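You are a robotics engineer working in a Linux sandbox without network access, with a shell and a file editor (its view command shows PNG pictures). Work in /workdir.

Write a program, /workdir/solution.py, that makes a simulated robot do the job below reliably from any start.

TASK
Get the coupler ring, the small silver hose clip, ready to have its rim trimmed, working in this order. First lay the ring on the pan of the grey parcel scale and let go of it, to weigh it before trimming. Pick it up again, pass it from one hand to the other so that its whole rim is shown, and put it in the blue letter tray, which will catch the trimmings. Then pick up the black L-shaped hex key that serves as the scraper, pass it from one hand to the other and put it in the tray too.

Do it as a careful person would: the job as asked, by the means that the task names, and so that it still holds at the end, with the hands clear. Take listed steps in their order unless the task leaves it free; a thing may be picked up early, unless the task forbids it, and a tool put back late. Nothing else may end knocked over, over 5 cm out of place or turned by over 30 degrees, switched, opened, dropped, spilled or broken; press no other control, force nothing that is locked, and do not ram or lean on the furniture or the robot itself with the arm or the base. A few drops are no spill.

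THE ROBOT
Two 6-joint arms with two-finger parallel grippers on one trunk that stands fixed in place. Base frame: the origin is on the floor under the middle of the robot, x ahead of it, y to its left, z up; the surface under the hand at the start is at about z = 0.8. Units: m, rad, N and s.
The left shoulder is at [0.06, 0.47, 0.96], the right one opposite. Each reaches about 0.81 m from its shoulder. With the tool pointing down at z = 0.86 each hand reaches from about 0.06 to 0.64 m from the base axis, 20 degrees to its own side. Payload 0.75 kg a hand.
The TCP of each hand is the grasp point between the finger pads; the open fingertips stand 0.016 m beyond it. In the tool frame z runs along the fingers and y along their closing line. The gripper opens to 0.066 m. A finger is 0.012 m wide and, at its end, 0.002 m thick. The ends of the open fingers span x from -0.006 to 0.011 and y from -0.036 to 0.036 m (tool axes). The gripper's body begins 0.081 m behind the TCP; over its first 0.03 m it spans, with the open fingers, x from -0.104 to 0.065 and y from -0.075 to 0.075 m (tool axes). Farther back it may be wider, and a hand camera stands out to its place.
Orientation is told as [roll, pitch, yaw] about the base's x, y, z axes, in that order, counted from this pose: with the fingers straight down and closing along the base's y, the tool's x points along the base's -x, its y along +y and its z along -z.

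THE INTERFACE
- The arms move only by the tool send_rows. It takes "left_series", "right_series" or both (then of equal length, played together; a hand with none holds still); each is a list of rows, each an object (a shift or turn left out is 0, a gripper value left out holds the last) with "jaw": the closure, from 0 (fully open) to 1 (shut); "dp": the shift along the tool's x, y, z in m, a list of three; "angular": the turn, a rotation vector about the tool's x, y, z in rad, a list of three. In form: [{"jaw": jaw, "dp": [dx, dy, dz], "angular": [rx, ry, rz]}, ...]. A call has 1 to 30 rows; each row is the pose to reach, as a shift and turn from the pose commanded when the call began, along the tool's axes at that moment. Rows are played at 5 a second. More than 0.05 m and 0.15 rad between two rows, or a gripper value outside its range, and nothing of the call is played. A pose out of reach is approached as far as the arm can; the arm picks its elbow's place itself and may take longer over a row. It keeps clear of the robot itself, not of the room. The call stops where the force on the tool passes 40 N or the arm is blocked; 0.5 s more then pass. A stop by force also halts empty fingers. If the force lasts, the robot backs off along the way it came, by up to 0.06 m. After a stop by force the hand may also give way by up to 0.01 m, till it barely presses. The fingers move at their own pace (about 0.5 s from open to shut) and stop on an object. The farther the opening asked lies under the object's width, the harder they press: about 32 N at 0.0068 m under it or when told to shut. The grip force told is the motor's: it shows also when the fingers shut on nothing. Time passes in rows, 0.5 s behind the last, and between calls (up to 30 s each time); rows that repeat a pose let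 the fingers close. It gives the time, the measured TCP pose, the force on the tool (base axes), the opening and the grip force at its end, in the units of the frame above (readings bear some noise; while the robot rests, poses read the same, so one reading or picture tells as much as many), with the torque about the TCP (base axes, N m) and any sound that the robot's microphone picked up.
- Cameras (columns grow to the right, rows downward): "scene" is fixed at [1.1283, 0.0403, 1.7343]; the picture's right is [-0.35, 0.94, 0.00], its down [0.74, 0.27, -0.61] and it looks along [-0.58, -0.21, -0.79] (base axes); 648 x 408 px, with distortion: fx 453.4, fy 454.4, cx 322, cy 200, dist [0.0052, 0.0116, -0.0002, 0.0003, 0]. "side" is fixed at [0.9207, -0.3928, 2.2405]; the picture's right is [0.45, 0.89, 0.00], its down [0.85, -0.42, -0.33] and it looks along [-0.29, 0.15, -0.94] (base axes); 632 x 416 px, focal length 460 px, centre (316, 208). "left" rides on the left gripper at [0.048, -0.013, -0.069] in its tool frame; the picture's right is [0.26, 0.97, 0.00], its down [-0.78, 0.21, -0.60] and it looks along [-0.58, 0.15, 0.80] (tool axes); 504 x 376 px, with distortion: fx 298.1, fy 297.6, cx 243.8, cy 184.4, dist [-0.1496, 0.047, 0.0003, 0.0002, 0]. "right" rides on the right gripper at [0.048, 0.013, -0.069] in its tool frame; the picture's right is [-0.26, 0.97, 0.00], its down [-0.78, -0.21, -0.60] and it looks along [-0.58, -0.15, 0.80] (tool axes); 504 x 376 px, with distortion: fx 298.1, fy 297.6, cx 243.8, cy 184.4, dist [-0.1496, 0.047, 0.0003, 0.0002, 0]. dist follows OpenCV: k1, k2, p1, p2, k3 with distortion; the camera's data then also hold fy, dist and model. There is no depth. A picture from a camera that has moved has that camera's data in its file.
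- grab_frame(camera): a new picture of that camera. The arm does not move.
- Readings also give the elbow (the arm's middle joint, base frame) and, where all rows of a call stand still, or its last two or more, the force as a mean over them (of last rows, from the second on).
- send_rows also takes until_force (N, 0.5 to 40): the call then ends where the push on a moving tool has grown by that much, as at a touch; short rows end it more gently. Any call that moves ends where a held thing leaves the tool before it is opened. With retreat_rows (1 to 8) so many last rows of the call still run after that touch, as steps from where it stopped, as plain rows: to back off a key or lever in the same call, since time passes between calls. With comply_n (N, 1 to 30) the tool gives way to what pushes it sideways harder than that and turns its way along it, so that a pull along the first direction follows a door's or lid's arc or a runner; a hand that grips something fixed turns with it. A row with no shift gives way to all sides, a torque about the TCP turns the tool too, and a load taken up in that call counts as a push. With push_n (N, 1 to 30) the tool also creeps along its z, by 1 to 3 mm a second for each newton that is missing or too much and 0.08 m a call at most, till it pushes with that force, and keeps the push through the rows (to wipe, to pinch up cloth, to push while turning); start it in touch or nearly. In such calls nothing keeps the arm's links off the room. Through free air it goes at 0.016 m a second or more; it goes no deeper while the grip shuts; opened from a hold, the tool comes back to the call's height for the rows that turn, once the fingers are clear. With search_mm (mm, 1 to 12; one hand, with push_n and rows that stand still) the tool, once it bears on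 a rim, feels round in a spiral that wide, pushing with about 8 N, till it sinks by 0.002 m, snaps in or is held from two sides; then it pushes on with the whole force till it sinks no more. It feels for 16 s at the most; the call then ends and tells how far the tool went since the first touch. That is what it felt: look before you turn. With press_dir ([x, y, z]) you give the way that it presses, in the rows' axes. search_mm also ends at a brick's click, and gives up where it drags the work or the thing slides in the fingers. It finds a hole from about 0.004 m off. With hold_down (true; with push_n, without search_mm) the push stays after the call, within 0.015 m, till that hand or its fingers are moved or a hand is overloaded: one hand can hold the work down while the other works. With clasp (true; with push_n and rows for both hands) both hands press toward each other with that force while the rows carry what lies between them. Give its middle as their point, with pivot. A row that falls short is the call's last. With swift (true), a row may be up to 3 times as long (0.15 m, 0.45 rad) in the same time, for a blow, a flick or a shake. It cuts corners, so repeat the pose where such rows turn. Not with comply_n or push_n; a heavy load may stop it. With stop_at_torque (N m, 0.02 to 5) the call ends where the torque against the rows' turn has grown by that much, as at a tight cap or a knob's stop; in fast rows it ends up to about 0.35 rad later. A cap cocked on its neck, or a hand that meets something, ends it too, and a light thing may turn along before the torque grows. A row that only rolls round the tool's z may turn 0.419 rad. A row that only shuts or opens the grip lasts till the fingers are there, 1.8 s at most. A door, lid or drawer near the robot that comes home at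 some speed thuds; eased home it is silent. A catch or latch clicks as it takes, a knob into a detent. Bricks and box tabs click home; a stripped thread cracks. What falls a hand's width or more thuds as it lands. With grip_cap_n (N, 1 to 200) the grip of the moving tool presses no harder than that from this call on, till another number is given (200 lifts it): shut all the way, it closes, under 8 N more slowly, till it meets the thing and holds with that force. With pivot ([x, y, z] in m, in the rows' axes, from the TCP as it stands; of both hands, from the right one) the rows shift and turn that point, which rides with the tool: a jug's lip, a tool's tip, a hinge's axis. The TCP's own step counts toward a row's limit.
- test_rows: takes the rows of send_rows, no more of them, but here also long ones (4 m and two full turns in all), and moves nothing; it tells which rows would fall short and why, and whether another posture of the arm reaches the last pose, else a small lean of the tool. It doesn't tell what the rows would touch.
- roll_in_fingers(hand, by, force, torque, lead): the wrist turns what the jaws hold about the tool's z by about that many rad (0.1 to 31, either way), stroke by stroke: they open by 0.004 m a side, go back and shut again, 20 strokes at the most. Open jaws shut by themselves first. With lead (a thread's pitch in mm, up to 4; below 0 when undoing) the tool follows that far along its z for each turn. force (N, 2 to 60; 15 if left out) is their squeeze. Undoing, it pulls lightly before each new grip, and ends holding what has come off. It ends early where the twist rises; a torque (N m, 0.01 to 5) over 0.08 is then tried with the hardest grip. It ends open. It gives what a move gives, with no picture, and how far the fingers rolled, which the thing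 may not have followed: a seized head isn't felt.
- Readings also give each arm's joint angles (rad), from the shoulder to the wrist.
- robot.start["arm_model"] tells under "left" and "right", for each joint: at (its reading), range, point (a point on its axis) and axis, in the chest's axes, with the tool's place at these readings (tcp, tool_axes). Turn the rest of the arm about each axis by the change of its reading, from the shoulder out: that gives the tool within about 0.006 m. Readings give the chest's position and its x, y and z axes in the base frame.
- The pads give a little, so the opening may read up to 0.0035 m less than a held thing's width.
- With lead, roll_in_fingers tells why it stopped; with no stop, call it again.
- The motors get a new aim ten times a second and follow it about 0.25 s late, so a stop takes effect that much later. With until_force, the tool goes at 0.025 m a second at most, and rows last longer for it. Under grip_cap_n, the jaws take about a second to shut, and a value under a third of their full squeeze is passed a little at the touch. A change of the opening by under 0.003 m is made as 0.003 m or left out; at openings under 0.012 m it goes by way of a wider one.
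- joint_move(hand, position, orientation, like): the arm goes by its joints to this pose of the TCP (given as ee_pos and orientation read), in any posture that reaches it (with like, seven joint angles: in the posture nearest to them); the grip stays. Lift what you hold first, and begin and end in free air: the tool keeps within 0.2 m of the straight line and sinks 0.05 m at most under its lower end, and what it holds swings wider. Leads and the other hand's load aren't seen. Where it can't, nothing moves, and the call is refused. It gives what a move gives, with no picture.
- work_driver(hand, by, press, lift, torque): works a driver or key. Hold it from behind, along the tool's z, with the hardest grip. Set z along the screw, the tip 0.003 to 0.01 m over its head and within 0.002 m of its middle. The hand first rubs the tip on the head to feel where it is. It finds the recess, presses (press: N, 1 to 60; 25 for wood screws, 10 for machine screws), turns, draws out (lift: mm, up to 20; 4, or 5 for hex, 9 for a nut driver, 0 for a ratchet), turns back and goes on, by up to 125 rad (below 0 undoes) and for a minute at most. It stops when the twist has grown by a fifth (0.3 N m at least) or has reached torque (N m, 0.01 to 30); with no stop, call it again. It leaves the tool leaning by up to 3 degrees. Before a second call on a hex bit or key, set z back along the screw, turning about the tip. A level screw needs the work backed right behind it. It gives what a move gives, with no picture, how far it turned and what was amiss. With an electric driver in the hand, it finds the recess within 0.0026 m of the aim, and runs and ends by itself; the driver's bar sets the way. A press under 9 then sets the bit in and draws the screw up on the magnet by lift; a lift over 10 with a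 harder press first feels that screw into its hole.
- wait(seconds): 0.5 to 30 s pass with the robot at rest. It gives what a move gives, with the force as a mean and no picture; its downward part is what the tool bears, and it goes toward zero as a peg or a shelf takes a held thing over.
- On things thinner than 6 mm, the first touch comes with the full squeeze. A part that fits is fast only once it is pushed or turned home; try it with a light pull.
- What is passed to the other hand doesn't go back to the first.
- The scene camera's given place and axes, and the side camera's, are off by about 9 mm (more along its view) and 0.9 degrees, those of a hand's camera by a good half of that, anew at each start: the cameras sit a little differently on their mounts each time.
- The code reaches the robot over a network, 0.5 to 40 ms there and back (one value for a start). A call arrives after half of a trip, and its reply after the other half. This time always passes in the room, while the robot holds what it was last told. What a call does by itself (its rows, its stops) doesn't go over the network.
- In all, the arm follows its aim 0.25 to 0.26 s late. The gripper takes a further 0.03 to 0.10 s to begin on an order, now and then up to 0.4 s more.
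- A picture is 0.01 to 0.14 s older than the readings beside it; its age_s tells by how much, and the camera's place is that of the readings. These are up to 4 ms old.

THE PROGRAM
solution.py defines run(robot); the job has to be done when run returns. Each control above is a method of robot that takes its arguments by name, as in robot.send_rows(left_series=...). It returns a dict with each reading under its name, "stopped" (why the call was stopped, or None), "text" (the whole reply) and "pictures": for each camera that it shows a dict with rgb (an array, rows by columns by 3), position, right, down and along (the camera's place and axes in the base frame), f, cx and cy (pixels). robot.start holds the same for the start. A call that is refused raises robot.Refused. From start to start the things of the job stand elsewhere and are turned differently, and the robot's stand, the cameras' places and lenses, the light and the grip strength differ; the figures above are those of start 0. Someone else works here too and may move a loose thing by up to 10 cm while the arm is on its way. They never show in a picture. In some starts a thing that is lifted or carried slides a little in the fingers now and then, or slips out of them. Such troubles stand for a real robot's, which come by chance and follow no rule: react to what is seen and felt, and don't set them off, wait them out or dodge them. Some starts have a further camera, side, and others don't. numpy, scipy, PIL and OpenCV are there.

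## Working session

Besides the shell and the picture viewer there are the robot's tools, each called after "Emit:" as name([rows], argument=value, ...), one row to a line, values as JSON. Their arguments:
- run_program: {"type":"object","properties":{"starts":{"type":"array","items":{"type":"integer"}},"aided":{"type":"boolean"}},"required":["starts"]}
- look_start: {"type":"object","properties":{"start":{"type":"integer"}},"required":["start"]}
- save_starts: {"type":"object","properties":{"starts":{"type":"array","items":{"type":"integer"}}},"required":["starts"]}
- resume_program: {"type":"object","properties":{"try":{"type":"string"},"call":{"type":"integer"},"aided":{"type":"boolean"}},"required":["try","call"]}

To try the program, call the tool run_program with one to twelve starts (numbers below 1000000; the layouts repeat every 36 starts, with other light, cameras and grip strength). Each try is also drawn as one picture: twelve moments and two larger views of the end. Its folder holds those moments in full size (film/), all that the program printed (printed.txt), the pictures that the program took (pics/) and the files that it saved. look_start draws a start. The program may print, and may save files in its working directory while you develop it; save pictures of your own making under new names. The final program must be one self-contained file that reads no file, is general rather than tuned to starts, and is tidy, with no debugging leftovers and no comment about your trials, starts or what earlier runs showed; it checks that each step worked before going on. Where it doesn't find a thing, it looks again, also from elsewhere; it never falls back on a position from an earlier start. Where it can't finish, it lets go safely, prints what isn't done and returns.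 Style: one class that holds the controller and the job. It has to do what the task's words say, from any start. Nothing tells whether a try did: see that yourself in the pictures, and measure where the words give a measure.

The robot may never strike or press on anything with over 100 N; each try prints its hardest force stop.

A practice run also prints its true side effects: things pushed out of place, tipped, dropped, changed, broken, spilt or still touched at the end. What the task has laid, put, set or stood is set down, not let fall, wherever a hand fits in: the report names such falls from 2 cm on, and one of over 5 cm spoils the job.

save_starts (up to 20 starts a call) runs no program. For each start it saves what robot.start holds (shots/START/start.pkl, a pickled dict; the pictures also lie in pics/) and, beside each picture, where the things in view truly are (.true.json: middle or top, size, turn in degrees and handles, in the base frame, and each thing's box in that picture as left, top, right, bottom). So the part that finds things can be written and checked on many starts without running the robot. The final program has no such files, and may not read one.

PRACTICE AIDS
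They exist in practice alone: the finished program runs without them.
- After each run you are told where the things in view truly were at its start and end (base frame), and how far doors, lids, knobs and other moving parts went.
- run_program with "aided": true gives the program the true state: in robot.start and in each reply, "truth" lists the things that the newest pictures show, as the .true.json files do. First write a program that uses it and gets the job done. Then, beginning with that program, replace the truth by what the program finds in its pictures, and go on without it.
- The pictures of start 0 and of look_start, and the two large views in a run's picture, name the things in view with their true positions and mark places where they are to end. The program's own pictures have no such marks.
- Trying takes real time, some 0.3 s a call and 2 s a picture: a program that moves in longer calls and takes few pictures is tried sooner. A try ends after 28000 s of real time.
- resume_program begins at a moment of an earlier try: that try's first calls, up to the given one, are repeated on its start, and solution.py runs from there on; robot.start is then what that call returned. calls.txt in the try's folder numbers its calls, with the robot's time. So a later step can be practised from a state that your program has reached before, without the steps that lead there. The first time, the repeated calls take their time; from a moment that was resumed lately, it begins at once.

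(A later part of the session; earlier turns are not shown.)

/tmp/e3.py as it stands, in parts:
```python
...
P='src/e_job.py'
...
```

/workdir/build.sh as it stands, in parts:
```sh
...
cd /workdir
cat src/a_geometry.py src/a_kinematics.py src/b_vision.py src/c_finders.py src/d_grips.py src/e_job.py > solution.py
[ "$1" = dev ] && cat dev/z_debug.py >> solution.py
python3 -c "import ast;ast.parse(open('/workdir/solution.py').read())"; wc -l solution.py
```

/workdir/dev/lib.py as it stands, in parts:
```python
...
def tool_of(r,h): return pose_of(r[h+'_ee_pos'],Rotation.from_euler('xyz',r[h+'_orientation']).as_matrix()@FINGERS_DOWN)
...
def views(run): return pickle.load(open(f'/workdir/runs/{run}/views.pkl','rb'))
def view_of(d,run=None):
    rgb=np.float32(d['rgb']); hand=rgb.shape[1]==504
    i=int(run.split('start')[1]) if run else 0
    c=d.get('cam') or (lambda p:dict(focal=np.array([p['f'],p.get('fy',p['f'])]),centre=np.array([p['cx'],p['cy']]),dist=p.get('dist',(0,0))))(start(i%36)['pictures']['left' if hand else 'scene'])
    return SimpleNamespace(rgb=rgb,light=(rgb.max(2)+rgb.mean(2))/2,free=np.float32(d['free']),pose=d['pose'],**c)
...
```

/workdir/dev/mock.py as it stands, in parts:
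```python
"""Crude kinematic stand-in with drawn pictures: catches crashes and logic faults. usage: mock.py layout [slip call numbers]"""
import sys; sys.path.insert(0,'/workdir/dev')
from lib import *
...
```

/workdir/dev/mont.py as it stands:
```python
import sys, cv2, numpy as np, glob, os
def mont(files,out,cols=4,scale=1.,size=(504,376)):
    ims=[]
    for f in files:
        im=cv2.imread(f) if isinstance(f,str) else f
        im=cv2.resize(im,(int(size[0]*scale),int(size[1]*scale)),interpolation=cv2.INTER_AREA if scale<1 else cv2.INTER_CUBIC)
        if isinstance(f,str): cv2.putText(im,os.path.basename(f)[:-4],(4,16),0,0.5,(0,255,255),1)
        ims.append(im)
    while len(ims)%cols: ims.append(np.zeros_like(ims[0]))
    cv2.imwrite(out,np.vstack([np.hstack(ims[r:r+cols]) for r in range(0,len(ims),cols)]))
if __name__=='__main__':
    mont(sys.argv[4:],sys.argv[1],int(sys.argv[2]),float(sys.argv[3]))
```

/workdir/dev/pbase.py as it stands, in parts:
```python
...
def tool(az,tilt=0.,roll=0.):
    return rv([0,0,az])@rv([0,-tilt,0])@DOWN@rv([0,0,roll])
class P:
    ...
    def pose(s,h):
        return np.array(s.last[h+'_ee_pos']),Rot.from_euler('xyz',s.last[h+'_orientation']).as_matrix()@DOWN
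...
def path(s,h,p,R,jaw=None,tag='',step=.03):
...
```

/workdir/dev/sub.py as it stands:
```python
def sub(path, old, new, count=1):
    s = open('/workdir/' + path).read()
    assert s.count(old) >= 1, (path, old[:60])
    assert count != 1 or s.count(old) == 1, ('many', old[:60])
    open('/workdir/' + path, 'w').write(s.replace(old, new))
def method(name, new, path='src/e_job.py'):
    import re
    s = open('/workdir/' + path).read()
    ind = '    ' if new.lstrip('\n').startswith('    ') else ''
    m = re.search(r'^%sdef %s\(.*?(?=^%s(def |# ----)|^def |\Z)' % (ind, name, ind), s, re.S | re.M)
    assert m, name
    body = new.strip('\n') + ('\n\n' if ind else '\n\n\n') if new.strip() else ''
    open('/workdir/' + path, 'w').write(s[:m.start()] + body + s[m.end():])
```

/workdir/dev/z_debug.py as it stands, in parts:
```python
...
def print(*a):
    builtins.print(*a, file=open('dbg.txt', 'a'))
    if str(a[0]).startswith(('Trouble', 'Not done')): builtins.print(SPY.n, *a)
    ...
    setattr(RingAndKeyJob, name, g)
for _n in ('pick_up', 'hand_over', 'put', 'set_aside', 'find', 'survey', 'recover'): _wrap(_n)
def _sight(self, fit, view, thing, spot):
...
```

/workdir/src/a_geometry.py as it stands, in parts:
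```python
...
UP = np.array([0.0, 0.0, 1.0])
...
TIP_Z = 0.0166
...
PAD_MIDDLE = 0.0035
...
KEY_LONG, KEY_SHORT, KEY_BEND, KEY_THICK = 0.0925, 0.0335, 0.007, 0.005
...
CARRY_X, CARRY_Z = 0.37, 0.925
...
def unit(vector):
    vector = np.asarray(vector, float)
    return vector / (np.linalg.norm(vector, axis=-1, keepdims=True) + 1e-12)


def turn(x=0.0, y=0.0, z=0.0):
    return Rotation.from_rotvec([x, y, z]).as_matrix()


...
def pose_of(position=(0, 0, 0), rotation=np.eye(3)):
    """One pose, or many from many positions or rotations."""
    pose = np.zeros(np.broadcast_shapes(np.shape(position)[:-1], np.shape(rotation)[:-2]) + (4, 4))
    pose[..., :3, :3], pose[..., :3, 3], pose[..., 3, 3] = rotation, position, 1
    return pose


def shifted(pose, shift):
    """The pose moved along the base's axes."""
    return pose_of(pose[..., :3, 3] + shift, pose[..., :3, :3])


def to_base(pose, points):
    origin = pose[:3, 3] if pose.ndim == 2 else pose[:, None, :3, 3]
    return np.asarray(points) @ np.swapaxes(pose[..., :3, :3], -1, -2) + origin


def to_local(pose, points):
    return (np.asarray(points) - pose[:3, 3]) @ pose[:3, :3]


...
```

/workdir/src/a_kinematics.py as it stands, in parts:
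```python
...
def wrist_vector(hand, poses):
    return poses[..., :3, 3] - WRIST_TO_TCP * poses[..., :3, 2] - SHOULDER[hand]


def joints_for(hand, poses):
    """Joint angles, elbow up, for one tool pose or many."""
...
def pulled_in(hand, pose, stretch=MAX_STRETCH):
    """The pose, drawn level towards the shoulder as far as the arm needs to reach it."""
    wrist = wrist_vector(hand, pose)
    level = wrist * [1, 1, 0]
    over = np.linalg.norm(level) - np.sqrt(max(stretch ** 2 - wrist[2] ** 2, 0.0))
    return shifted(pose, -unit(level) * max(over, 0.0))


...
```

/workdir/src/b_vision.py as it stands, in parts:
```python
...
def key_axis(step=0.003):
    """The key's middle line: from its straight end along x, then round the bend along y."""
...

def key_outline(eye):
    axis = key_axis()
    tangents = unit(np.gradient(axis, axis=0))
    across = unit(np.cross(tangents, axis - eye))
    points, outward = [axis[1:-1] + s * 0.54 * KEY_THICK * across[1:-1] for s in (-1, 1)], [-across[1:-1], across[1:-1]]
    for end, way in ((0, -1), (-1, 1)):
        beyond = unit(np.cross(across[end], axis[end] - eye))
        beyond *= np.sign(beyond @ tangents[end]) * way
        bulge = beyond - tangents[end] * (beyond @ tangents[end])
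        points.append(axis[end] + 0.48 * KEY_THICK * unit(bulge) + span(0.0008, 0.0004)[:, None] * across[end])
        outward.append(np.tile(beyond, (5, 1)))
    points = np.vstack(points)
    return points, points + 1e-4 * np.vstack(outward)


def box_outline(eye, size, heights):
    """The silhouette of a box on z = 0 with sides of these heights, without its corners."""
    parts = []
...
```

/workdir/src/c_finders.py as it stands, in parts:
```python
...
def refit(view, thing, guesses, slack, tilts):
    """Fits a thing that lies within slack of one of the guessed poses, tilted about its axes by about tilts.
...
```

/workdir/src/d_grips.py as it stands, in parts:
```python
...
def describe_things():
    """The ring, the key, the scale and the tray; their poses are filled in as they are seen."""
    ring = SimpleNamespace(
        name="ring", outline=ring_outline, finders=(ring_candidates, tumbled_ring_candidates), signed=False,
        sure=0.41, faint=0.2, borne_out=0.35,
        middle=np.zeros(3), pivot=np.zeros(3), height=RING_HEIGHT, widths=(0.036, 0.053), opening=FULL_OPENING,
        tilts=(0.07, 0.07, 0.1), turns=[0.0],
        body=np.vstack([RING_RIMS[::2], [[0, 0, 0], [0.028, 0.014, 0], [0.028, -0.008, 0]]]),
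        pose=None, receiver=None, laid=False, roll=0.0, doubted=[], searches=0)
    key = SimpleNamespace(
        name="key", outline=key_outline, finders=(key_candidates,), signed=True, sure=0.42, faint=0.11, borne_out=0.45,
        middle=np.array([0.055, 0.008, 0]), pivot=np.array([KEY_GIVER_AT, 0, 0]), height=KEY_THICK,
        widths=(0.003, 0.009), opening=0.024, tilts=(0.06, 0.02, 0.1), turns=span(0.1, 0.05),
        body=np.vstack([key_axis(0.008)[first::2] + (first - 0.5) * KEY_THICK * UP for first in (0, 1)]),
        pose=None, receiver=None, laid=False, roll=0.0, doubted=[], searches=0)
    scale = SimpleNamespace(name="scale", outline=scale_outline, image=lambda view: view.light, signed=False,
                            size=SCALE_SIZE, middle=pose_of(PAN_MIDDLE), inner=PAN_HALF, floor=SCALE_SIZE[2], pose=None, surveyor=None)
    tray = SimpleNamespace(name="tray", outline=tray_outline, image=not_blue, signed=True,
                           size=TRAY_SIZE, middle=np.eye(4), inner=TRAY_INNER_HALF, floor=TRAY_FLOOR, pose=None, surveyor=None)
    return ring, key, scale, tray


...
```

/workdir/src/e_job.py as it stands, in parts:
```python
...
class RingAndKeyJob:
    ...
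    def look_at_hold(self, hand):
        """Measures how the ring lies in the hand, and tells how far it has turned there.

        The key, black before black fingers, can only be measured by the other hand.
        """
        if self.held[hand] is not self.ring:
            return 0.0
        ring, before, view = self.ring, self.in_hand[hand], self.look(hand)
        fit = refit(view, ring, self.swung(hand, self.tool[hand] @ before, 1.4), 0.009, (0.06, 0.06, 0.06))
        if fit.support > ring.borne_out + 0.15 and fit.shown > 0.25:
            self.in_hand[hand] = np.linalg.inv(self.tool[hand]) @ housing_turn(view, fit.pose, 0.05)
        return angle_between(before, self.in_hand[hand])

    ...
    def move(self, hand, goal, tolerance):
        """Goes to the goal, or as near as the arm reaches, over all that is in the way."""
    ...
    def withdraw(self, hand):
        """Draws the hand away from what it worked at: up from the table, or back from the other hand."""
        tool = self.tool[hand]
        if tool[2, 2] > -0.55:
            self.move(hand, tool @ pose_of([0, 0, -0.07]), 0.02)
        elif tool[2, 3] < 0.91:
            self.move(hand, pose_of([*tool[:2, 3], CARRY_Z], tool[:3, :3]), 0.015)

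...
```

```bash
cd /workdir && python3 dev/mont.py v/a.png 3 1 runs/013_start5/ov_{150,153,155,157,161,173,176,178,180}.jpg && python3 - <<'E'
import sys; sys.path.insert(0,'dev')
from lib import *
L=pickle.load(open('runs/013_start6/log.pkl','rb'))
for n,name,kw,r in L[117:131]:
    if 'left_ee_pos' in r:
        T=tool_of(r,'left'); print(n,name,T[:3,3].round(3),'stretch %.4f'%np.linalg.norm(wrist_vector('left',T)),joints_for('left',T).round(2),r['left_wrist_force'],len(kw.get('left_series',[])),bool(r.get('stopped')))
E
```

```text
118 send_rows [0.655 0.178 0.82 ] stretch 0.5891 [-0.39  0.3  -0.47 -0.25  1.03  0.61] [3.1, -2.2, 12.0] 1 False
119 send_rows [0.654 0.179 0.82 ] stretch 0.5896 [-0.39  0.3  -0.46 -0.25  1.04  0.61] [-7.2, 1.7, 2.0] 1 False
120 send_rows [0.652 0.177 0.821] stretch 0.5895 [-0.4   0.3  -0.47 -0.24  1.05  0.61] [-2.7, -0.1, 3.2] 1 False
121 send_rows [0.647 0.179 0.92 ] stretch 0.6023 [-0.4   0.35 -0.22 -0.22  1.35  0.53] [-7.4, 2.9, 2.7] 11 False
122 send_rows [0.647 0.179 0.92 ] stretch 0.6023 [-0.4   0.35 -0.22 -0.22  1.34  0.53] [-11.9, 4.7, 0.9] 1 False
123 send_rows [0.632 0.172 0.913] stretch 0.5976 [-0.48  0.4  -0.33 -0.02  1.31  0.96] [-25.8, 12.7, -6.2] 20 True
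124 joint_move [0.632 0.172 0.908] stretch 0.5975 [-0.48  0.4  -0.33 -0.02  1.31  0.96] [-6.7, 2.8, 1.9] 0 False
125 send_rows [0.612 0.161 0.946] stretch 0.5948 [-0.59  0.48 -0.38  0.26  1.35  1.59] [-27.3, 18.7, -6.6] 18 True
126 joint_move [0.612 0.161 0.942] stretch 0.5951 [-0.59  0.47 -0.38  0.26  1.36  1.59] [5.4, -3.9, 7.0] 0 False
127 send_rows [0.606 0.158 0.937] stretch 0.5910 [-0.61  0.49 -0.45  0.31  1.33  1.72] [-18.3, 13.0, -3.8] 12 True
128 joint_move [0.606 0.158 0.933] stretch 0.5910 [-0.61  0.49 -0.44  0.31  1.33  1.72] [0.5, 0.2, 3.7] 0 False
129 send_rows [0.596 0.149 0.958] stretch 0.5800 [-0.69  0.58 -0.59  0.51  1.25  2.09] [4.0, -2.1, -6.2] 9 False
131 send_rows [0.341 0.136 0.976] stretch 0.4494 [-1.06  1.18 -1.47  0.47  1.19  1.66] [9.1, -16.5, 1.3] 12 False
```

View /workdir/v/a.png

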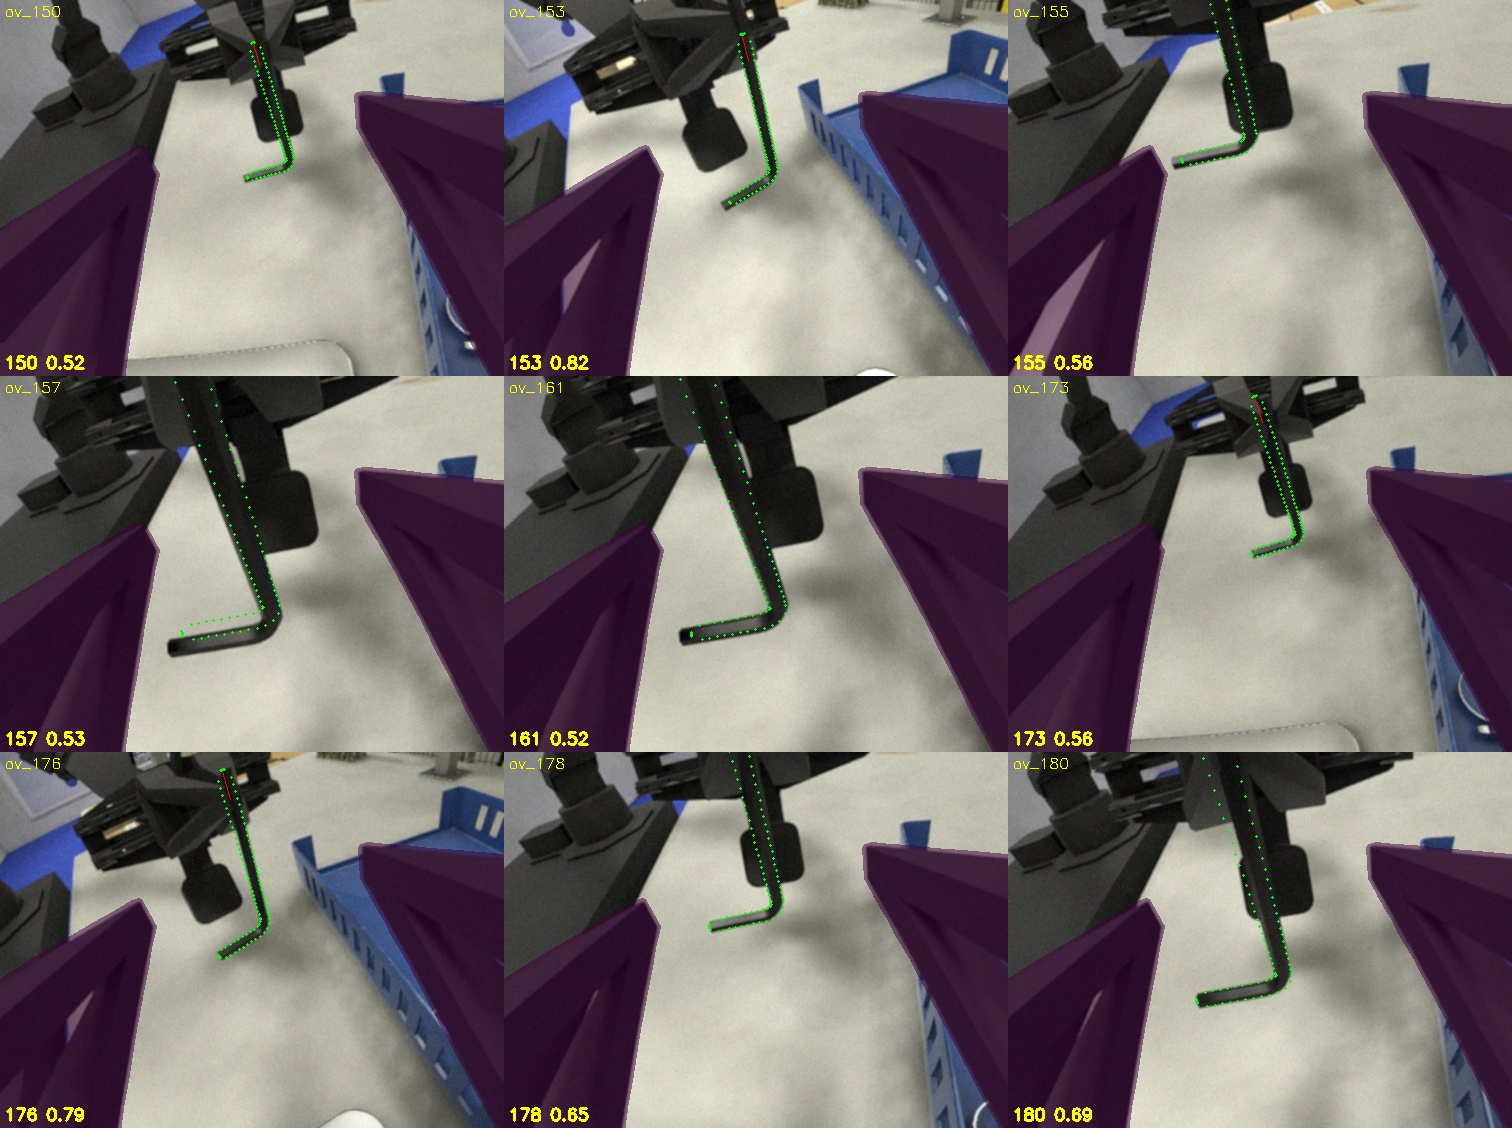

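```bash
cd /workdir && cat > dev/t_depth.py <<'E'
from lib import *
from multiprocessing import Pool
cv2.setNumThreads(1)
key=describe_things()[1]
def make(nend):
    def outline(eye):
        p,o=key_outline(eye)
        return np.vstack([p]+[p[-5:]]*nend),np.vstack([o]+[o[-5:]]*nend)
    return outline
def job(a):
    run,d=a; v=view_of(d,run); out=[]
    for nend in (0,2,4):
        key.outline=make(nend)
        f=refit(v,key,d['guesses'],d['slack'],d['tilts'])
        out.append((f.pose,f.match[:len(key_outline(np.ones(3))[0])].mean(),f.match[-5:].mean(),np.linalg.norm(to_base(f.pose,[KEY_LONG,0,0])-v.pose[:3,3]),f.choice))
    return out
A=[(run,d) for run in [os.path.basename(os.path.dirname(p)) for p in sorted(glob.glob('runs/01[3-9]*/views.pkl'))] for d in views(run) if d['kind']=='refit' and d['what']=='key' and tuple(d['tilts'])!=(0.04,0.04,0.1)]
R=Pool(2).map(job,A)
for (run,d),r in zip(A,R):
    print(run[1:].replace('start',''),d['n'],d['slack'],' | '.join('%.2f end %.2f d %.0f c%d'%(o[1],o[2],o[3]*1e3,o[4]) for o in r))
E
time python3 dev/t_depth.py
```

```text
13_10 146 0.04 0.72 end 0.79 d 224 c0 | 0.74 end 0.79 d 226 c0 | 0.73 end 0.79 d 225 c0
13_10 148 0.018 0.78 end 0.79 d 197 c0 | 0.78 end 0.79 d 197 c0 | 0.77 end 0.79 d 197 c0
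13_10 150 0.018 0.65 end 0.83 d 157 c0 | 0.66 end 0.85 d 158 c0 | 0.71 end 0.85 d 160 c0
13_10 152 0.008 0.67 end 0.92 d 126 c0 | 0.69 end 0.93 d 126 c0 | 0.65 end 0.93 d 125 c0
13_10 154 0.008 0.68 end 0.94 d 126 c0 | 0.65 end 0.95 d 126 c0 | 0.65 end 0.95 d 126 c0
13_11 181 0.04 0.69 end -0.00 d 227 c6 | 0.55 end 0.16 d 230 c0 | 0.71 end 0.92 d 221 c5
13_11 184 0.018 0.62 end 0.65 d 202 c11 | 0.67 end 0.59 d 212 c13 | 0.67 end 0.59 d 212 c13
13_11 186 0.018 0.42 end 0.19 d 150 c0 | 0.43 end 0.38 d 153 c0 | 0.43 end 0.39 d 153 c0
13_11 188 0.008 0.43 end 0.41 d 126 c0 | 0.43 end 0.39 d 126 c0 | 0.43 end 0.39 d 126 c0
13_11 190 0.008 0.49 end 0.40 d 127 c0 | 0.51 end 0.41 d 125 c0 | 0.51 end 0.43 d 125 c0
13_11 192 0.008 0.50 end 0.38 d 124 c0 | 0.50 end 0.37 d 124 c0 | 0.50 end 0.36 d 124 c0
13_4 168 0.04 0.87 end 0.85 d 210 c0 | 0.87 end 0.87 d 211 c0 | 0.87 end 0.88 d 211 c0
13_4 171 0.018 0.79 end 0.70 d 180 c0 | 0.80 end 0.69 d 178 c0 | 0.80 end 0.69 d 177 c0
13_4 173 0.018 0.53 end 0.80 d 139 c0 | 0.56 end 0.82 d 141 c0 | 0.56 end 0.82 d 141 c0
13_4 175 0.008 0.70 end 0.95 d 115 c0 | 0.70 end 0.95 d 115 c0 | 0.70 end 0.95 d 115 c0
13_4 177 0.008 0.69 end 0.93 d 113 c0 | 0.69 end 0.93 d 113 c0 | 0.69 end 0.93 d 113 c0
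13_4 179 0.008 0.71 end 0.95 d 115 c0 | 0.71 end 0.95 d 115 c0 | 0.71 end 0.95 d 115 c0
13_5 150 0.04 0.52 end 0.14 d 217 c0 | 0.52 end 0.84 d 195 c0 | 0.52 end 0.84 d 195 c0
13_5 153 0.018 0.82 end 0.15 d 191 c0 | 0.77 end 0.89 d 167 c0 | 0.76 end 0.89 d 167 c0
13_5 155 0.018 0.42 end 0.04 d 137 c0 | 0.41 end 0.78 d 124 c0 | 0.40 end 0.77 d 124 c0
13_5 157 0.008 0.45 end 0.03 d 105 c0 | 0.45 end 0.03 d 105 c0 | 0.45 end 0.03 d 105 c0
13_5 161 0.008 0.45 end -0.56 d 108 c0 | 0.50 end -0.54 d 105 c0 | 0.45 end 0.95 d 104 c0
13_5 173 0.04 0.56 end 0.83 d 194 c0 | 0.56 end 0.84 d 194 c0 | 0.56 end 0.84 d 194 c0
13_5 176 0.018 0.79 end 0.91 d 179 c0 | 0.79 end 0.91 d 179 c0 | 0.79 end 0.91 d 179 c0
13_5 178 0.018 0.51 end 0.74 d 139 c0 | 0.51 end 0.75 d 139 c0 | 0.51 end 0.75 d 139 c0
13_5 180 0.008 0.59 end 0.96 d 109 c0 | 0.59 end 0.96 d 109 c0 | 0.49 end 0.96 d 111 c0
13_6 155 0.04 0.79 end 0.42 d 216 c0 | 0.79 end 0.42 d 218 c0 | 0.79 end 0.42 d 218 c0
13_6 157 0.018 0.82 end 0.76 d 203 c1 | 0.83 end 0.81 d 204 c1 | 0.83 end 0.82 d 204 c1
13_6 159 0.018 0.71 end 0.77 d 144 c0 | 0.72 end 0.83 d 144 c0 | 0.72 end 0.85 d 144 c0
13_6 161 0.008 0.72 end 0.88 d 122 c0 | 0.72 end 0.87 d 122 c0 | 0.72 end 0.87 d 122 c0
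13_6 163 0.008 0.80 end 0.89 d 124 c0 | 0.80 end 0.90 d 124 c0 | 0.80 end 0.90 d 124 c0
real	0m55.065s
user	1m43.234s
sys	0m0.199s
```

```bash
cd /workdir && python3 dev/mont.py v/a.png 3 1 runs/013_start11/ov_{181,184,186,188,190,192}.jpg; grep -A12 "hand_over.*key" runs/013_start11/dbg.txt | cut -c1-130
```

```text
[174] t283 hand_over left key
  [181] watch key sup 0.69 shown 1.00 moved [ -0.    2.2 -27.9] rot [85.  1. -0.] hturn 1
  [184] watch key sup 0.71 shown 0.87 moved [-5.3 11.2 14.5] rot [31. -2. 10.] hturn 9
  [186] watch key sup 0.46 shown 0.92 moved [  2.6 -10.1  -8.6] rot [ 1. -0. -7.] hturn -7
  [188] watch key sup 0.50 shown 0.87 moved [2.2 5.5 0.1] rot [-1.  1. -1.] hturn -1
  [190] watch key sup 0.55 shown 0.89 moved [ 0.   2.7 -1.7] rot [-1.  0.  0.] hturn 0
  [192] watch key sup 0.58 shown 0.87 moved [-0.3  1.3  0.9] rot [-0.  0.  0.] hturn 0
  [193] grasp w 0.0040 in hand [56.9  1.7 -6.7]
[197] t327 put right key tray
  [198] box tray sup 0.64 shown 1.00 at [ 0.716 -0.137  0.799] tilt 0.3
  place cost 2.3 tilt 16 at [ 0.622 -0.19   0.822]
  [208] touched, off goal mm [ 1.2  1.3 -4.2] tilt 16
[210] t346 find key
```

View /workdir/v/a.png

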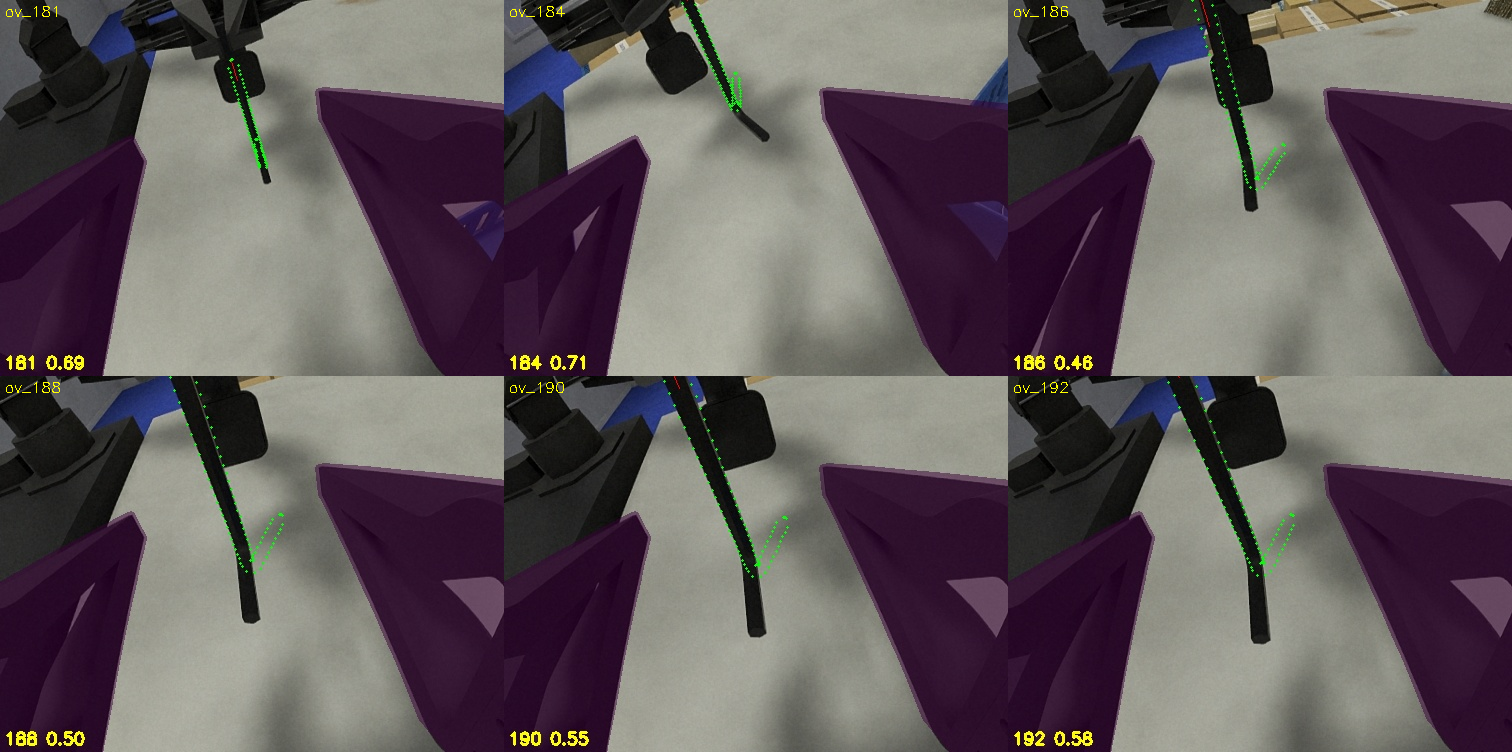

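```bash
cd /workdir && cat > /tmp/e2.py <<'E'
import sys; sys.path.insert(0,'/workdir/dev')
from sub import *
method('key_outline','''
def key_outline(eye):
    """The tip of the short leg has many points, as the key's distance and roll show mainly there."""
    axis = key_axis()
    tangents = unit(np.gradient(axis, axis=0))
    across = unit(np.cross(tangents, axis - eye))
    outward = [-across[1:-1], across[1:-1]]
    points = [axis[1:-1] + 0.54 * KEY_THICK * side for side in outward]
    for end, way, count in ((0, -1, 5), (-1, 1, 22)):
        onward = unit(np.cross(across[end], axis[end] - eye))
        onward *= np.sign(onward @ tangents[end]) * way
        bulge = unit(onward - tangents[end] * (onward @ tangents[end]))
        points.append(axis[end] + 0.48 * KEY_THICK * bulge + np.linspace(-0.0008, 0.0008, count)[:, None] * across[end])
        outward.append(np.tile(onward, (count, 1)))
    points = np.vstack(points)
    return points, points + 1e-4 * np.vstack(outward)
''','src/b_vision.py')
sub('src/d_grips.py','faint=0.2, borne_out=0.35','faint=0.2, borne_out=0.41')
sub('src/d_grips.py','faint=0.11, borne_out=0.45','faint=0.11, borne_out=0.4')
sub('src/e_job.py','ring.borne_out + 0.15','ring.borne_out + 0.09')
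sub('src/e_job.py','self.move(hand, pose_of([*tool[:2, 3], CARRY_Z], tool[:3, :3]), 0.015)','self.move(hand, pulled_in(hand, pose_of([*tool[:2, 3], CARRY_Z], tool[:3, :3]), 0.585), 0.015)')
sub('dev/z_debug.py',"'survey', 'recover')","'survey', 'recover', 'tip_over')")
E
python3 /tmp/e2.py; cat dev/mock.py | head -80; ./build.sh dev && python3 dev/names.py && python3 dev/mock.py 3 | tail -5
```

```text
"""Crude kinematic stand-in with drawn pictures: catches crashes and logic faults. usage: mock.py layout [slip call numbers]"""
import sys; sys.path.insert(0,'/workdir/dev')
from lib import *
import runpy
cv2.setNumThreads(1)
class Mock:
    class Refused(Exception): pass
    def __init__(s,i,slips):
        s.start=start(i); T=truths(i); s.slips=slips; s.n=0; s.grasps=0; s.rng=np.random.default_rng(i)
        s.tool={h:tool_of(s.start,h) for h in HANDS}; s.aim=dict(s.tool); s.w={h:.066 for h in HANDS}; s.hold={h:None for h in HANDS}
        s.cam={h:np.linalg.inv(s.tool[h])@make_view(s.start['pictures'][h]).pose for h in HANDS}
        t=T['hose clip']; k=T['hex key']
        s.P=dict(ring=pose_of([*t['centre'][:2],.806],turn(z=np.radians(t['yaw']-90)))@pose_of([-.0035,0,0]),key=pose_of([*k['centre'][:2],.8025],turn(z=np.radians(k['yaw'])))@pose_of([-.0475,-.0155,0]))
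        t=T['parcel scale']; s.scale=pose_of(t['centre'][:2]+[.8],turn(z=np.radians(t['yaw']+90)))
        t=T['rack letter tray']; s.tray=pose_of(t['top'][:2]+[.8],turn(z=np.radians(t['yaw']+90))); s.events=[]
    def floor(s,p): return .8+.018*(beyond(s.scale,SCALE_SIZE[:2]/2,p)<0)+.004*(beyond(s.tray,TRAY_SIZE[:2]/2,p)<0)
    def reply(s,text='clock:',stopped=None):
        r=dict(stopped=stopped,text=text,clock=s.n,pictures={}); s.n+=1
        for h in HANDS:
            r[h+'_ee_pos']=s.tool[h][:3,3].tolist(); r[h+'_orientation']=Rotation.from_matrix(s.tool[h][:3,:3]@FINGERS_DOWN).as_euler('xyz').tolist()
            r[h+'_gripper_width']=s.w[h]; r[h+'_wrist_force']=[0,0,0]
        return r
    def drop(s,h,jitter=0):
        name=s.hold[h][0]; s.hold[h]=None
        if s.hold[OTHER[h]] and s.hold[OTHER[h]][0]==name: s.events.append(name+' passed'); return
        mid=to_base(s.P[name],[.05*(name=='key'),0,0]); P=shifted(levelled(s.P[name],mid),np.r_[s.rng.normal(0,1,2)*jitter,0]); mid=to_base(P,[.05*(name=='key'),0,0])
        s.P[name]=shifted(P,(s.floor(mid)+(.0025 if name=='key' else .006)-P[2,3])*UP); s.events.append('%s %s by %s on %.3f'%(name,'fell' if jitter else 'laid',h,s.floor(mid)))
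    def go(s,h,aim):
        s.aim[h]=aim; j=joints_for(h,aim); j0=joints_for(h,s.tool[h]); P=pose_for(h,np.clip(j0,j-JOINT_LAG[0],j-JOINT_LAG[1]))
        tips=to_base(P,finger_points(s.w[h])[:4]); P=shifted(P,max(0,(s.floor(tips)-tips[:,2]).max())*UP); s.tool[h]=P
        if s.hold[h]: s.P[s.hold[h][0]]=P@s.hold[h][1]
    def joint_move(s,hand,position,orientation): s.go(hand,pose_of(position,Rotation.from_euler('xyz',orientation).as_matrix()@FINGERS_DOWN)); return s.reply()
    def wait(s,seconds): return s.reply()
    def send_rows(s,**kw):
        (k,rows),=kw.items(); h=k.split('_')[0]; a=last=s.aim[h]
        for r in rows:
            P=a@pose_of(r['dp'],turn(*r['angular'])); assert distance(P,last)<.0501 and angle_between(P,last)<.1501; last=P; s.go(h,P)
            if s.hold[h] and s.grasps in s.slips and s.tool[h][2,3]>.9:
                s.slips.remove(s.grasps); s.drop(h,.03); s.w[h]=0; return s.reply('left the tool clock:','left the tool')
        if 'jaw' in r:
            w=(1-r['jaw'])*.066
            if w==0:
                for name,P in s.P.items():
                    pts=to_local(s.tool[h],to_base(P,key_axis(.001) if name=='key' else [[0,0,0]]))
                    if ((np.abs(pts-[.0035,0,.006])<[.007,s.w[h]/2-(.02 if name=='ring' else 0),.0106]).all(1)).any():
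                        w=.0044 if name=='key' else .04; s.hold[h]=(name,np.linalg.inv(s.tool[h])@P); s.grasps+=1
            elif s.hold[h]: s.drop(h)
            s.w[h]=w
        return s.reply()
    def grab_frame(s,camera):
        p=dict(s.start['pictures'][camera]); s.n+=1
        if camera in HANDS:
            C=s.tool[camera]@s.cam[camera]; p.update(position=C[:3,3],right=C[:3,0],down=C[:3,1],along=C[:3,2])
        v=make_view(p); im=np.full((v.rgb.shape[0]*2,v.rgb.shape[1]*2,3),180,np.uint8)
        def poly(pts,c):
            if (to_local(v.pose,pts)[:,2]>.01).all(): cv2.fillConvexPoly(im,cv2.convexHull(np.int32(np.clip(project(v,pts)*2+.5,-3e3,3e3)*16)),c,cv2.LINE_AA,4)
        def slab(P,lo,hi,c,n=(8,8,1)):
            d=(np.array(hi)-lo)/n
            for o in grid(*map(np.arange,n)): poly(to_base(P,lo+(o+grid([0,1],[0,1],[0,1]))*d),c)
        a,b,c=SCALE_SIZE; slab(s.scale,[-a/2,-b/2,0],[a/2,b/2,c],(120,120,120)); slab(s.scale,[-.1,-.03,c],[-.075,.03,c],(200,220,200),(1,1,1))
        a,b,c=TRAY_SIZE/[2,2,1]; B=(50,80,150)
        for lo,hi in (([-a,-b,0],[a,b,.004]),([-a,-b,0],[a,-b,c]),([-a,b,0],[a,b,c]),([a,-b,0],[a,b,c])): slab(s.tray,lo,hi,B)
        ax=key_axis(.006); ball=unit(grid(*[[-1,0,1]]*3))*.0027
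        for p0,p1 in zip(ax,ax[1:]): poly(to_base(s.P['key'],np.vstack([p0+ball,p1+ball])),(25,25,25))
        R=s.P['ring']; A=np.linspace(0,2*np.pi,49); Q=[grid([a0,a1],[-.0045,.0045]) for a0,a1 in zip(A,A[1:])]; Q=[to_base(R,np.c_[RING_RADIUS*np.cos(q[:,0]),RING_RADIUS*np.sin(q[:,0]),q[:,1]]) for q in Q]
        for part in HOUSING: poly(to_base(R,part),(70,70,70))
        for q in Q: poly(q,(235,235,235))
        for q in Q: poly(q[1::2],(60,60,60)); poly(q[::2],(60,60,60))
        if camera in HANDS:
            for side in (-1,1): poly(to_base(s.tool[camera],finger_corners(side,s.w[camera])),(45,45,45))
        p['rgb']=np.uint8(np.clip(cv2.resize(im,None,fx=.5,fy=.5,interpolation=cv2.INTER_AREA)+s.rng.normal(0,2,v.rgb.shape),0,255))
        return dict(pictures={camera:p},text='')
if __name__=='__main__':
    i=int(sys.argv[1]); m=Mock(i,[int(a) for a in sys.argv[2:]]); m.start['pictures']['scene']=m.grab_frame('scene')['pictures']['scene']
    os.makedirs('/tmp/mock%d'%i,exist_ok=True); os.chdir('/tmp/mock%d'%i); os.system('rm -f *')
    runpy.run_path('/workdir/solution.py')['run'](m); print(i,'calls',m.n,m.events)
1549 solution.py
undefined set()
no such attr set() unused methods set()
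unused set()
long lines 20
3 calls 185 ['ring laid by left on 0.818', 'ring passed', 'ring laid by right on 0.804', 'key passed', 'key laid by right on 0.804']
```

```bash
cd /workdir && python3 - <<'E'
import sys; sys.path.insert(0,'/workdir/dev')
from sub import *
sub('dev/mock.py',"""    def go(s,h,aim):
""","""        if jitter and name=='ring' and os.environ.get('EDGE'): s.P[name]=shifted(s.P[name]@pose_of(rotation=turn(x=np.pi/2)),.015*UP)
    def go(s,h,aim):
        R=s.P['ring']; t=to_base(s.tool[h],[PAD_MIDDLE,0,TIP_Z])
        if abs(R[2,2])<.1 and not any(s.hold.values()) and t[2]<R[2,3]+.02 and (np.abs(to_local(R,t))<[.03,.03,.012]).all():
            s.P['ring']=shifted(R@pose_of(rotation=turn(x=np.pi/2)),-.015*UP-.025*R[:3,2]*np.sign(to_local(R,t)[2])); s.events.append('tipped')
""")
E
(EDGE=1 python3 dev/mock.py 3 1 | tail -4 &  EDGE=1 python3 dev/mock.py 8 2 | tail -4; wait); grep -B8 -A4 tip_over /tmp/mock3/dbg.txt /tmp/mock8/dbg.txt | cut -c1-140
```

```text
75 Trouble in passing the ring and putting it in the tray: the ring slipped out of the left hand
8 calls 226 ['ring laid by left on 0.818', 'ring fell by left on 0.818', 'tipped', 'ring passed', 'ring laid by right on 0.804', 'key passed', 'key laid by right on 0.804']
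32 Trouble in weighing the ring: the ring slipped out of the left hand
3 calls 244 ['ring fell by left on 0.800', 'tipped', 'ring laid by left on 0.818', 'ring passed', 'ring laid by right on 0.804', 'key passed', 'key laid by right on 0.804']
/tmp/mock3/dbg.txt-  [44] sight ring q 0.28 sup 0.67 shown 0.69 at [0.228 0.043 0.811] off [-89. -19.   5.]
/tmp/mock3/dbg.txt-  [46] sight ring q 0.11 sup 0.28 shown 1.00 at [ 0.325 -0.03   0.808] off [ 98. -73.  -3.]
/tmp/mock3/dbg.txt-  [52] sight ring q 0.23 sup 0.34 shown 1.00 at [ 0.274 -0.209  0.804] off [ 5.  8. -2.]
/tmp/mock3/dbg.txt-  [53] sight ring q 0.23 sup 0.34 shown 1.00 at [ 0.273 -0.208  0.804] off [ 6. 33. -2.]
/tmp/mock3/dbg.txt-  [55] sight ring q 0.19 sup 0.29 shown 1.00 at [ 0.274 -0.237  0.806] off [  5. -87.  -0.]
/tmp/mock3/dbg.txt-  [57] sight ring q 0.14 sup 0.29 shown 1.00 at [ 0.326 -0.029  0.806] off [ 76. -29.   6.]
/tmp/mock3/dbg.txt-  [59] sight ring q 0.11 sup 0.23 shown 1.00 at [ 0.46  -0.15   0.806] off [  60. -150.    6.]
/tmp/mock3/dbg.txt-  [62] sight ring q 0.43 sup 0.63 shown 0.83 at [0.225 0.044 0.813] off [ -25. -156.   13.]
/tmp/mock3/dbg.txt:[62] t61 tip_over ring
/tmp/mock3/dbg.txt-  [71] sight ring q 0.71 sup 0.74 shown 1.00 at [0.229 0.075 0.801] off [ 0.  5. -5.]
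/tmp/mock3/dbg.txt-[71] t70 survey left scale
/tmp/mock3/dbg.txt-    box now [ 0.365 -0.218]
/tmp/mock3/dbg.txt-[71] t70 pick_up left ring
--
/tmp/mock8/dbg.txt-  [71] grasp w 0.0400 in hand [ 3.5  0.  12.3]
/tmp/mock8/dbg.txt-   !! call 73 send_rows left the tool | left the tool  []
/tmp/mock8/dbg.txt-Trouble in passing the ring and putting it in the tray: the ring slipped out of the left hand
/tmp/mock8/dbg.txt-[75] t75 recover 
/tmp/mock8/dbg.txt-[77] t77 find ring
/tmp/mock8/dbg.txt-  [81] sight ring q 0.13 sup 0.30 shown 1.00 at [ 0.499 -0.08   0.841] off [153.  55.  17.]
/tmp/mock8/dbg.txt-  [83] sight ring q 0.11 sup 0.19 shown 1.00 at [ 0.411 -0.11   0.822] off [65. 26. -2.]
/tmp/mock8/dbg.txt-  [85] sight ring q 0.74 sup 0.77 shown 1.00 at [ 0.342 -0.142  0.835] off [-4. -6. 11.]
/tmp/mock8/dbg.txt:[85] t84 tip_over ring
/tmp/mock8/dbg.txt-  [94] sight ring q 0.53 sup 0.61 shown 1.00 at [ 0.314 -0.136  0.819] off [-3.  2. -5.]
/tmp/mock8/dbg.txt-[94] t93 survey right tray
/tmp/mock8/dbg.txt-    box now [ 0.697 -0.12 ]
/tmp/mock8/dbg.txt-[94] t93 pick_up left ring
```

Emit:
run_program(starts=[0,12,13,14,15,17], aided=true)

```text
start 0: the program ran to its end; ended at 465 s after 296 calls; force stops 0; side effects: none; picture: runs/014_start0/film.png
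truly, at the start (base frame, m): hose clip middle [0.337, 0.019, 0.806], turned -90.0 degrees; parcel scale pan top [0.353, -0.27, 0.818], turned -90.0 degrees; rack letter tray top [0.751, -0.181, 0.804], turned 48.0 degrees; hex key middle [0.303, -0.105, 0.802], turned -147.0 degrees; parcel scale tare button middle [0.249, -0.325, 0.819], slid to -0.0 (shut 0.0, open 0.002); parcel scale middle [0.335, -0.27, 0.809], turned -90.0 degrees
truly, at the end (base frame, m): hose clip middle [0.667, -0.192, 0.809], turned 56.0 degrees; parcel scale pan top [0.353, -0.27, 0.818], turned -90.0 degrees; rack letter tray top [0.75, -0.179, 0.804], turned 47.0 degrees; hex key middle [0.6, -0.12, 0.806], turned -107.0 degrees; parcel scale tare button middle [0.249, -0.325, 0.819], slid to -0.0 (shut 0.0, open 0.002); parcel scale middle [0.335, -0.27, 0.809], turned -90.0 degrees
truly, parts that move: parcel scale tare button slides from 0 (shut) to 2 (open) mm: -0 at the start, -0 to -0 on the way, -0 at the end; station stop button slides from 0 (shut) to 4 (open) mm: -0 at the start, -0 to -0 on the way, -0 at the end; station emergency stop slides from 0 (shut) to 7 (open) mm: 0 at the start, 0 to 0 on the way, 0 at the end; station start button slides from 0 (shut) to 4 (open) mm: -0 at the start, -0 to -0 on the way, -0 at the end
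49 Trouble in weighing the ring: the ring hasn't come to lie in its place at the scale
118 Trouble in passing the ring and putting it in the tray: the ring slipped out of the left hand
202 Trouble in passing the key and putting it in the tray: the left hand shut to 0.0000 m, so not on the key
248 Trouble in passing the key and putting it in the tray: the right hand shut to 0.0030 m, so not on the key

start 12: the program ran to its end; ended at 496 s after 284 calls; force stops 0; side effects: none; picture: runs/014_start12/film.png
truly, at the start (base frame, m): hose clip middle [0.439, 0.102, 0.806], turned -30.0 degrees; parcel scale pan top [0.343, -0.246, 0.818], turned -90.0 degrees; rack letter tray top [0.705, -0.165, 0.804], turned -6.0 degrees; hex key middle [0.259, -0.061, 0.802], turned -105.0 degrees; parcel scale middle [0.325, -0.246, 0.809], turned -90.0 degrees; parcel scale tare button middle [0.239, -0.301, 0.819], slid to -0.0 (shut 0.0, open 0.002); letter tray middle [0.705, -0.165, 0.832], turned -6.0 degrees
truly, at the end (base frame, m): hose clip middle [0.621, -0.185, 0.809], turned -1.0 degrees; parcel scale pan top [0.343, -0.246, 0.818], turned -90.0 degrees; rack letter tray top [0.703, -0.164, 0.804], turned -7.0 degrees; hex key middle [0.65, -0.249, 0.806], turned 67.0 degrees; parcel scale tare button middle [0.239, -0.301, 0.819], slid to -0.0 (shut 0.0, open 0.002); parcel scale middle [0.325, -0.246, 0.809], turned -90.0 degrees
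truly, parts that move: parcel scale tare button slides from 0 (shut) to 2 (open) mm: -0 at the start, -0 to -0 on the way, -0 at the end; station emergency stop slides from 0 (shut) to 7 (open) mm: 0 at the start, 0 to 0 on the way, 0 at the end
31 Trouble in weighing the ring: the ring slipped out of the left hand
43 Trouble in weighing the ring: the ring is no longer where it was
52 Trouble in weighing the ring: the ring is no longer where it was
65 Trouble in weighing the ring: the ring is no longer where it was
76 Trouble in weighing the ring: the ring is no longer where it was
115 Trouble in weighing the ring: the ring hasn't come to lie in its place at the scale

start 13: the program ran to its end; ended at 529 s after 312 calls; force stops 2, the hardest at 40 N; side effects: none; picture: runs/014_start13/film.png
truly, at the start (base frame, m): hose clip middle [0.246, 0.017, 0.806], turned 51.0 degrees; parcel scale pan top [0.372, -0.32, 0.818], turned -90.0 degrees; rack letter tray top [0.71, -0.23, 0.804], turned -123.0 degrees; hex key middle [0.235, -0.15, 0.802], turned 78.0 degrees; parcel scale tare button middle [0.268, -0.375, 0.819], slid to -0.0 (shut 0.0, open 0.002); parcel scale middle [0.354, -0.32, 0.809], turned -90.0 degrees
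truly, at the end (base frame, m): hose clip middle [0.596, -0.175, 0.809], turned 87.0 degrees; parcel scale pan top [0.372, -0.32, 0.818], turned -90.0 degrees; rack letter tray top [0.71, -0.231, 0.804], turned -123.0 degrees; hex key middle [0.605, -0.256, 0.806], turned -23.0 degrees; parcel scale tare button middle [0.268, -0.375, 0.819], slid to -0.0 (shut 0.0, open 0.002); parcel scale middle [0.354, -0.32, 0.809], turned -90.0 degrees
truly, parts that move: parcel scale tare button slides from 0 (shut) to 2 (open) mm: -0 at the start, -0 to -0 on the way, -0 at the end; station stop button slides from 0 (shut) to 4 (open) mm: -0 at the start, -0 to -0 on the way, -0 at the end; station emergency stop slides from 0 (shut) to 7 (open) mm: 0 at the start, 0 to 0 on the way, 0 at the end; station start button slides from 0 (shut) to 4 (open) mm: -0 at the start, -0 to -0 on the way, -0 at the end; direction switch turns from 0 (shut) to 90 (open) degrees: 0 at the start, 0 to 0 on the way, 0 at the end
184 Trouble in passing the key and putting it in the tray: the right hand doesn't see the key in the other hand
205 Trouble in passing the key and putting it in the tray: the right arm was stopped on its way
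230 Trouble in passing the key and putting it in the tray: the right arm was stopped on its way

start 14: the program ran to its end; ended at 320 s after 209 calls; force stops 0; side effects: none; picture: runs/014_start14/film.png
truly, at the start (base frame, m): hose clip middle [0.261, 0.309, 0.806], turned -101.0 degrees; parcel scale pan top [0.343, 0.051, 0.818], turned -90.0 degrees; rack letter tray top [0.707, 0.154, 0.804], turned -124.0 degrees; hex key middle [0.355, 0.216, 0.802], turned -122.0 degrees; parcel scale tare button middle [0.239, -0.004, 0.819], slid to -0.0 (shut 0.0, open 0.002); parcel scale middle [0.325, 0.051, 0.809], turned -90.0 degrees
truly, at the end (base frame, m): hose clip middle [0.649, 0.216, 0.809], turned 134.0 degrees; parcel scale pan top [0.343, 0.051, 0.818], turned -90.0 degrees; rack letter tray top [0.707, 0.154, 0.804], turned -124.0 degrees; hex key middle [0.599, 0.129, 0.806], turned -32.0 degrees; rubber stamp middle [0.55, -0.659, 0.839], turned -82.0 degrees
truly, parts that move: parcel scale tare button slides from 0 (shut) to 2 (open) mm: -0 at the start, -0 to -0 on the way, -0 at the end; main switch turns from 0 (shut) to 90 (open) degrees: 90 at the start, 90 to 90 on the way, 90 at the end; direction switch turns from 0 (shut) to 90 (open) degrees: 0 at the start, 0 to 0 on the way, 0 at the end; station start button slides from 0 (shut) to 4 (open) mm: -0 at the start, -0 to -0 on the way, -0 at the end; station stop button slides from 0 (shut) to 4 (open) mm: -0 at the start, -0 to -0 on the way, -0 at the end; station emergency stop slides from 0 (shut) to 7 (open) mm: 0 at the start, 0 to 0 on the way, 0 at the end

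start 15: the program ran to its end; ended at 300 s after 182 calls; force stops 0; side effects: none; picture: runs/014_start15/film.png
truly, at the start (base frame, m): hose clip middle [0.389, 0.06, 0.806], turned -45.0 degrees; parcel scale pan top [0.343, -0.111, 0.818], turned -90.0 degrees; rack letter tray top [0.658, 0.125, 0.804], turned -67.0 degrees; hex key middle [0.291, 0.033, 0.802], turned -6.0 degrees; parcel scale middle [0.325, -0.111, 0.809], turned -90.0 degrees; parcel scale tare button middle [0.239, -0.166, 0.819], slid to -0.0 (shut 0.0, open 0.002)
truly, at the end (base frame, m): hose clip middle [0.547, 0.084, 0.809], turned -156.0 degrees; parcel scale pan top [0.343, -0.111, 0.818], turned -90.0 degrees; rack letter tray top [0.668, 0.117, 0.804], turned -66.0 degrees; hex key middle [0.581, 0.141, 0.806], turned 13.0 degrees; parcel scale tare button middle [0.239, -0.166, 0.819], slid to -0.0 (shut 0.0, open 0.002); parcel scale middle [0.325, -0.111, 0.809], turned -90.0 degrees
truly, parts that move: parcel scale tare button slides from 0 (shut) to 2 (open) mm: -0 at the start, -0 to -0 on the way, -0 at the end; direction switch turns from 0 (shut) to 90 (open) degrees: 0 at the start, 0 to 0 on the way, 0 at the end; main switch turns from 0 (shut) to 90 (open) degrees: 90 at the start, 90 to 90 on the way, 90 at the end; station start button slides from 0 (shut) to 4 (open) mm: -0 at the start, -0 to -0 on the way, -0 at the end; station stop button slides from 0 (shut) to 4 (open) mm: -0 at the start, -0 to -0 on the way, -0 at the end
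60 Trouble in passing the ring and putting it in the tray: the ring is no longer where it was

start 17: the program ran to its end; ended at 296 s after 181 calls; force stops 0; side effects: none; picture: runs/014_start17/film.png
truly, at the start (base frame, m): hose clip middle [0.284, 0.218, 0.806], turned -2.0 degrees; parcel scale pan top [0.353, -0.17, 0.818], turned -90.0 degrees; rack letter tray top [0.683, -0.107, 0.804], turned -151.0 degrees; hex key middle [0.412, 0.021, 0.802], turned 38.0 degrees; parcel scale middle [0.335, -0.17, 0.809], turned -90.0 degrees; parcel scale tare button middle [0.249, -0.225, 0.819], slid to -0.0 (shut 0.0, open 0.002); letter tray middle [0.683, -0.107, 0.832], turned -151.0 degrees
truly, at the end (base frame, m): hose clip middle [0.622, -0.169, 0.809], turned 152.0 degrees; parcel scale pan top [0.353, -0.17, 0.818], turned -90.0 degrees; rack letter tray top [0.682, -0.112, 0.804], turned -151.0 degrees; hex key middle [0.636, -0.146, 0.806], turned 27.0 degrees; parcel scale tare button middle [0.249, -0.225, 0.819], slid to -0.0 (shut 0.0, open 0.002); parcel scale middle [0.335, -0.17, 0.809], turned -90.0 degrees
truly, parts that move: parcel scale tare button slides from 0 (shut) to 2 (open) mm: -0 at the start, -0 to -0 on the way, -0 at the end; station emergency stop slides from 0 (shut) to 7 (open) mm: 0 at the start, 0 to 0 on the way, 0 at the end; station stop button slides from 0 (shut) to 4 (open) mm: -0 at the start, -0 to -0 on the way, -0 at the end
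17 Trouble in weighing the ring: the ring is no longer where it was
```

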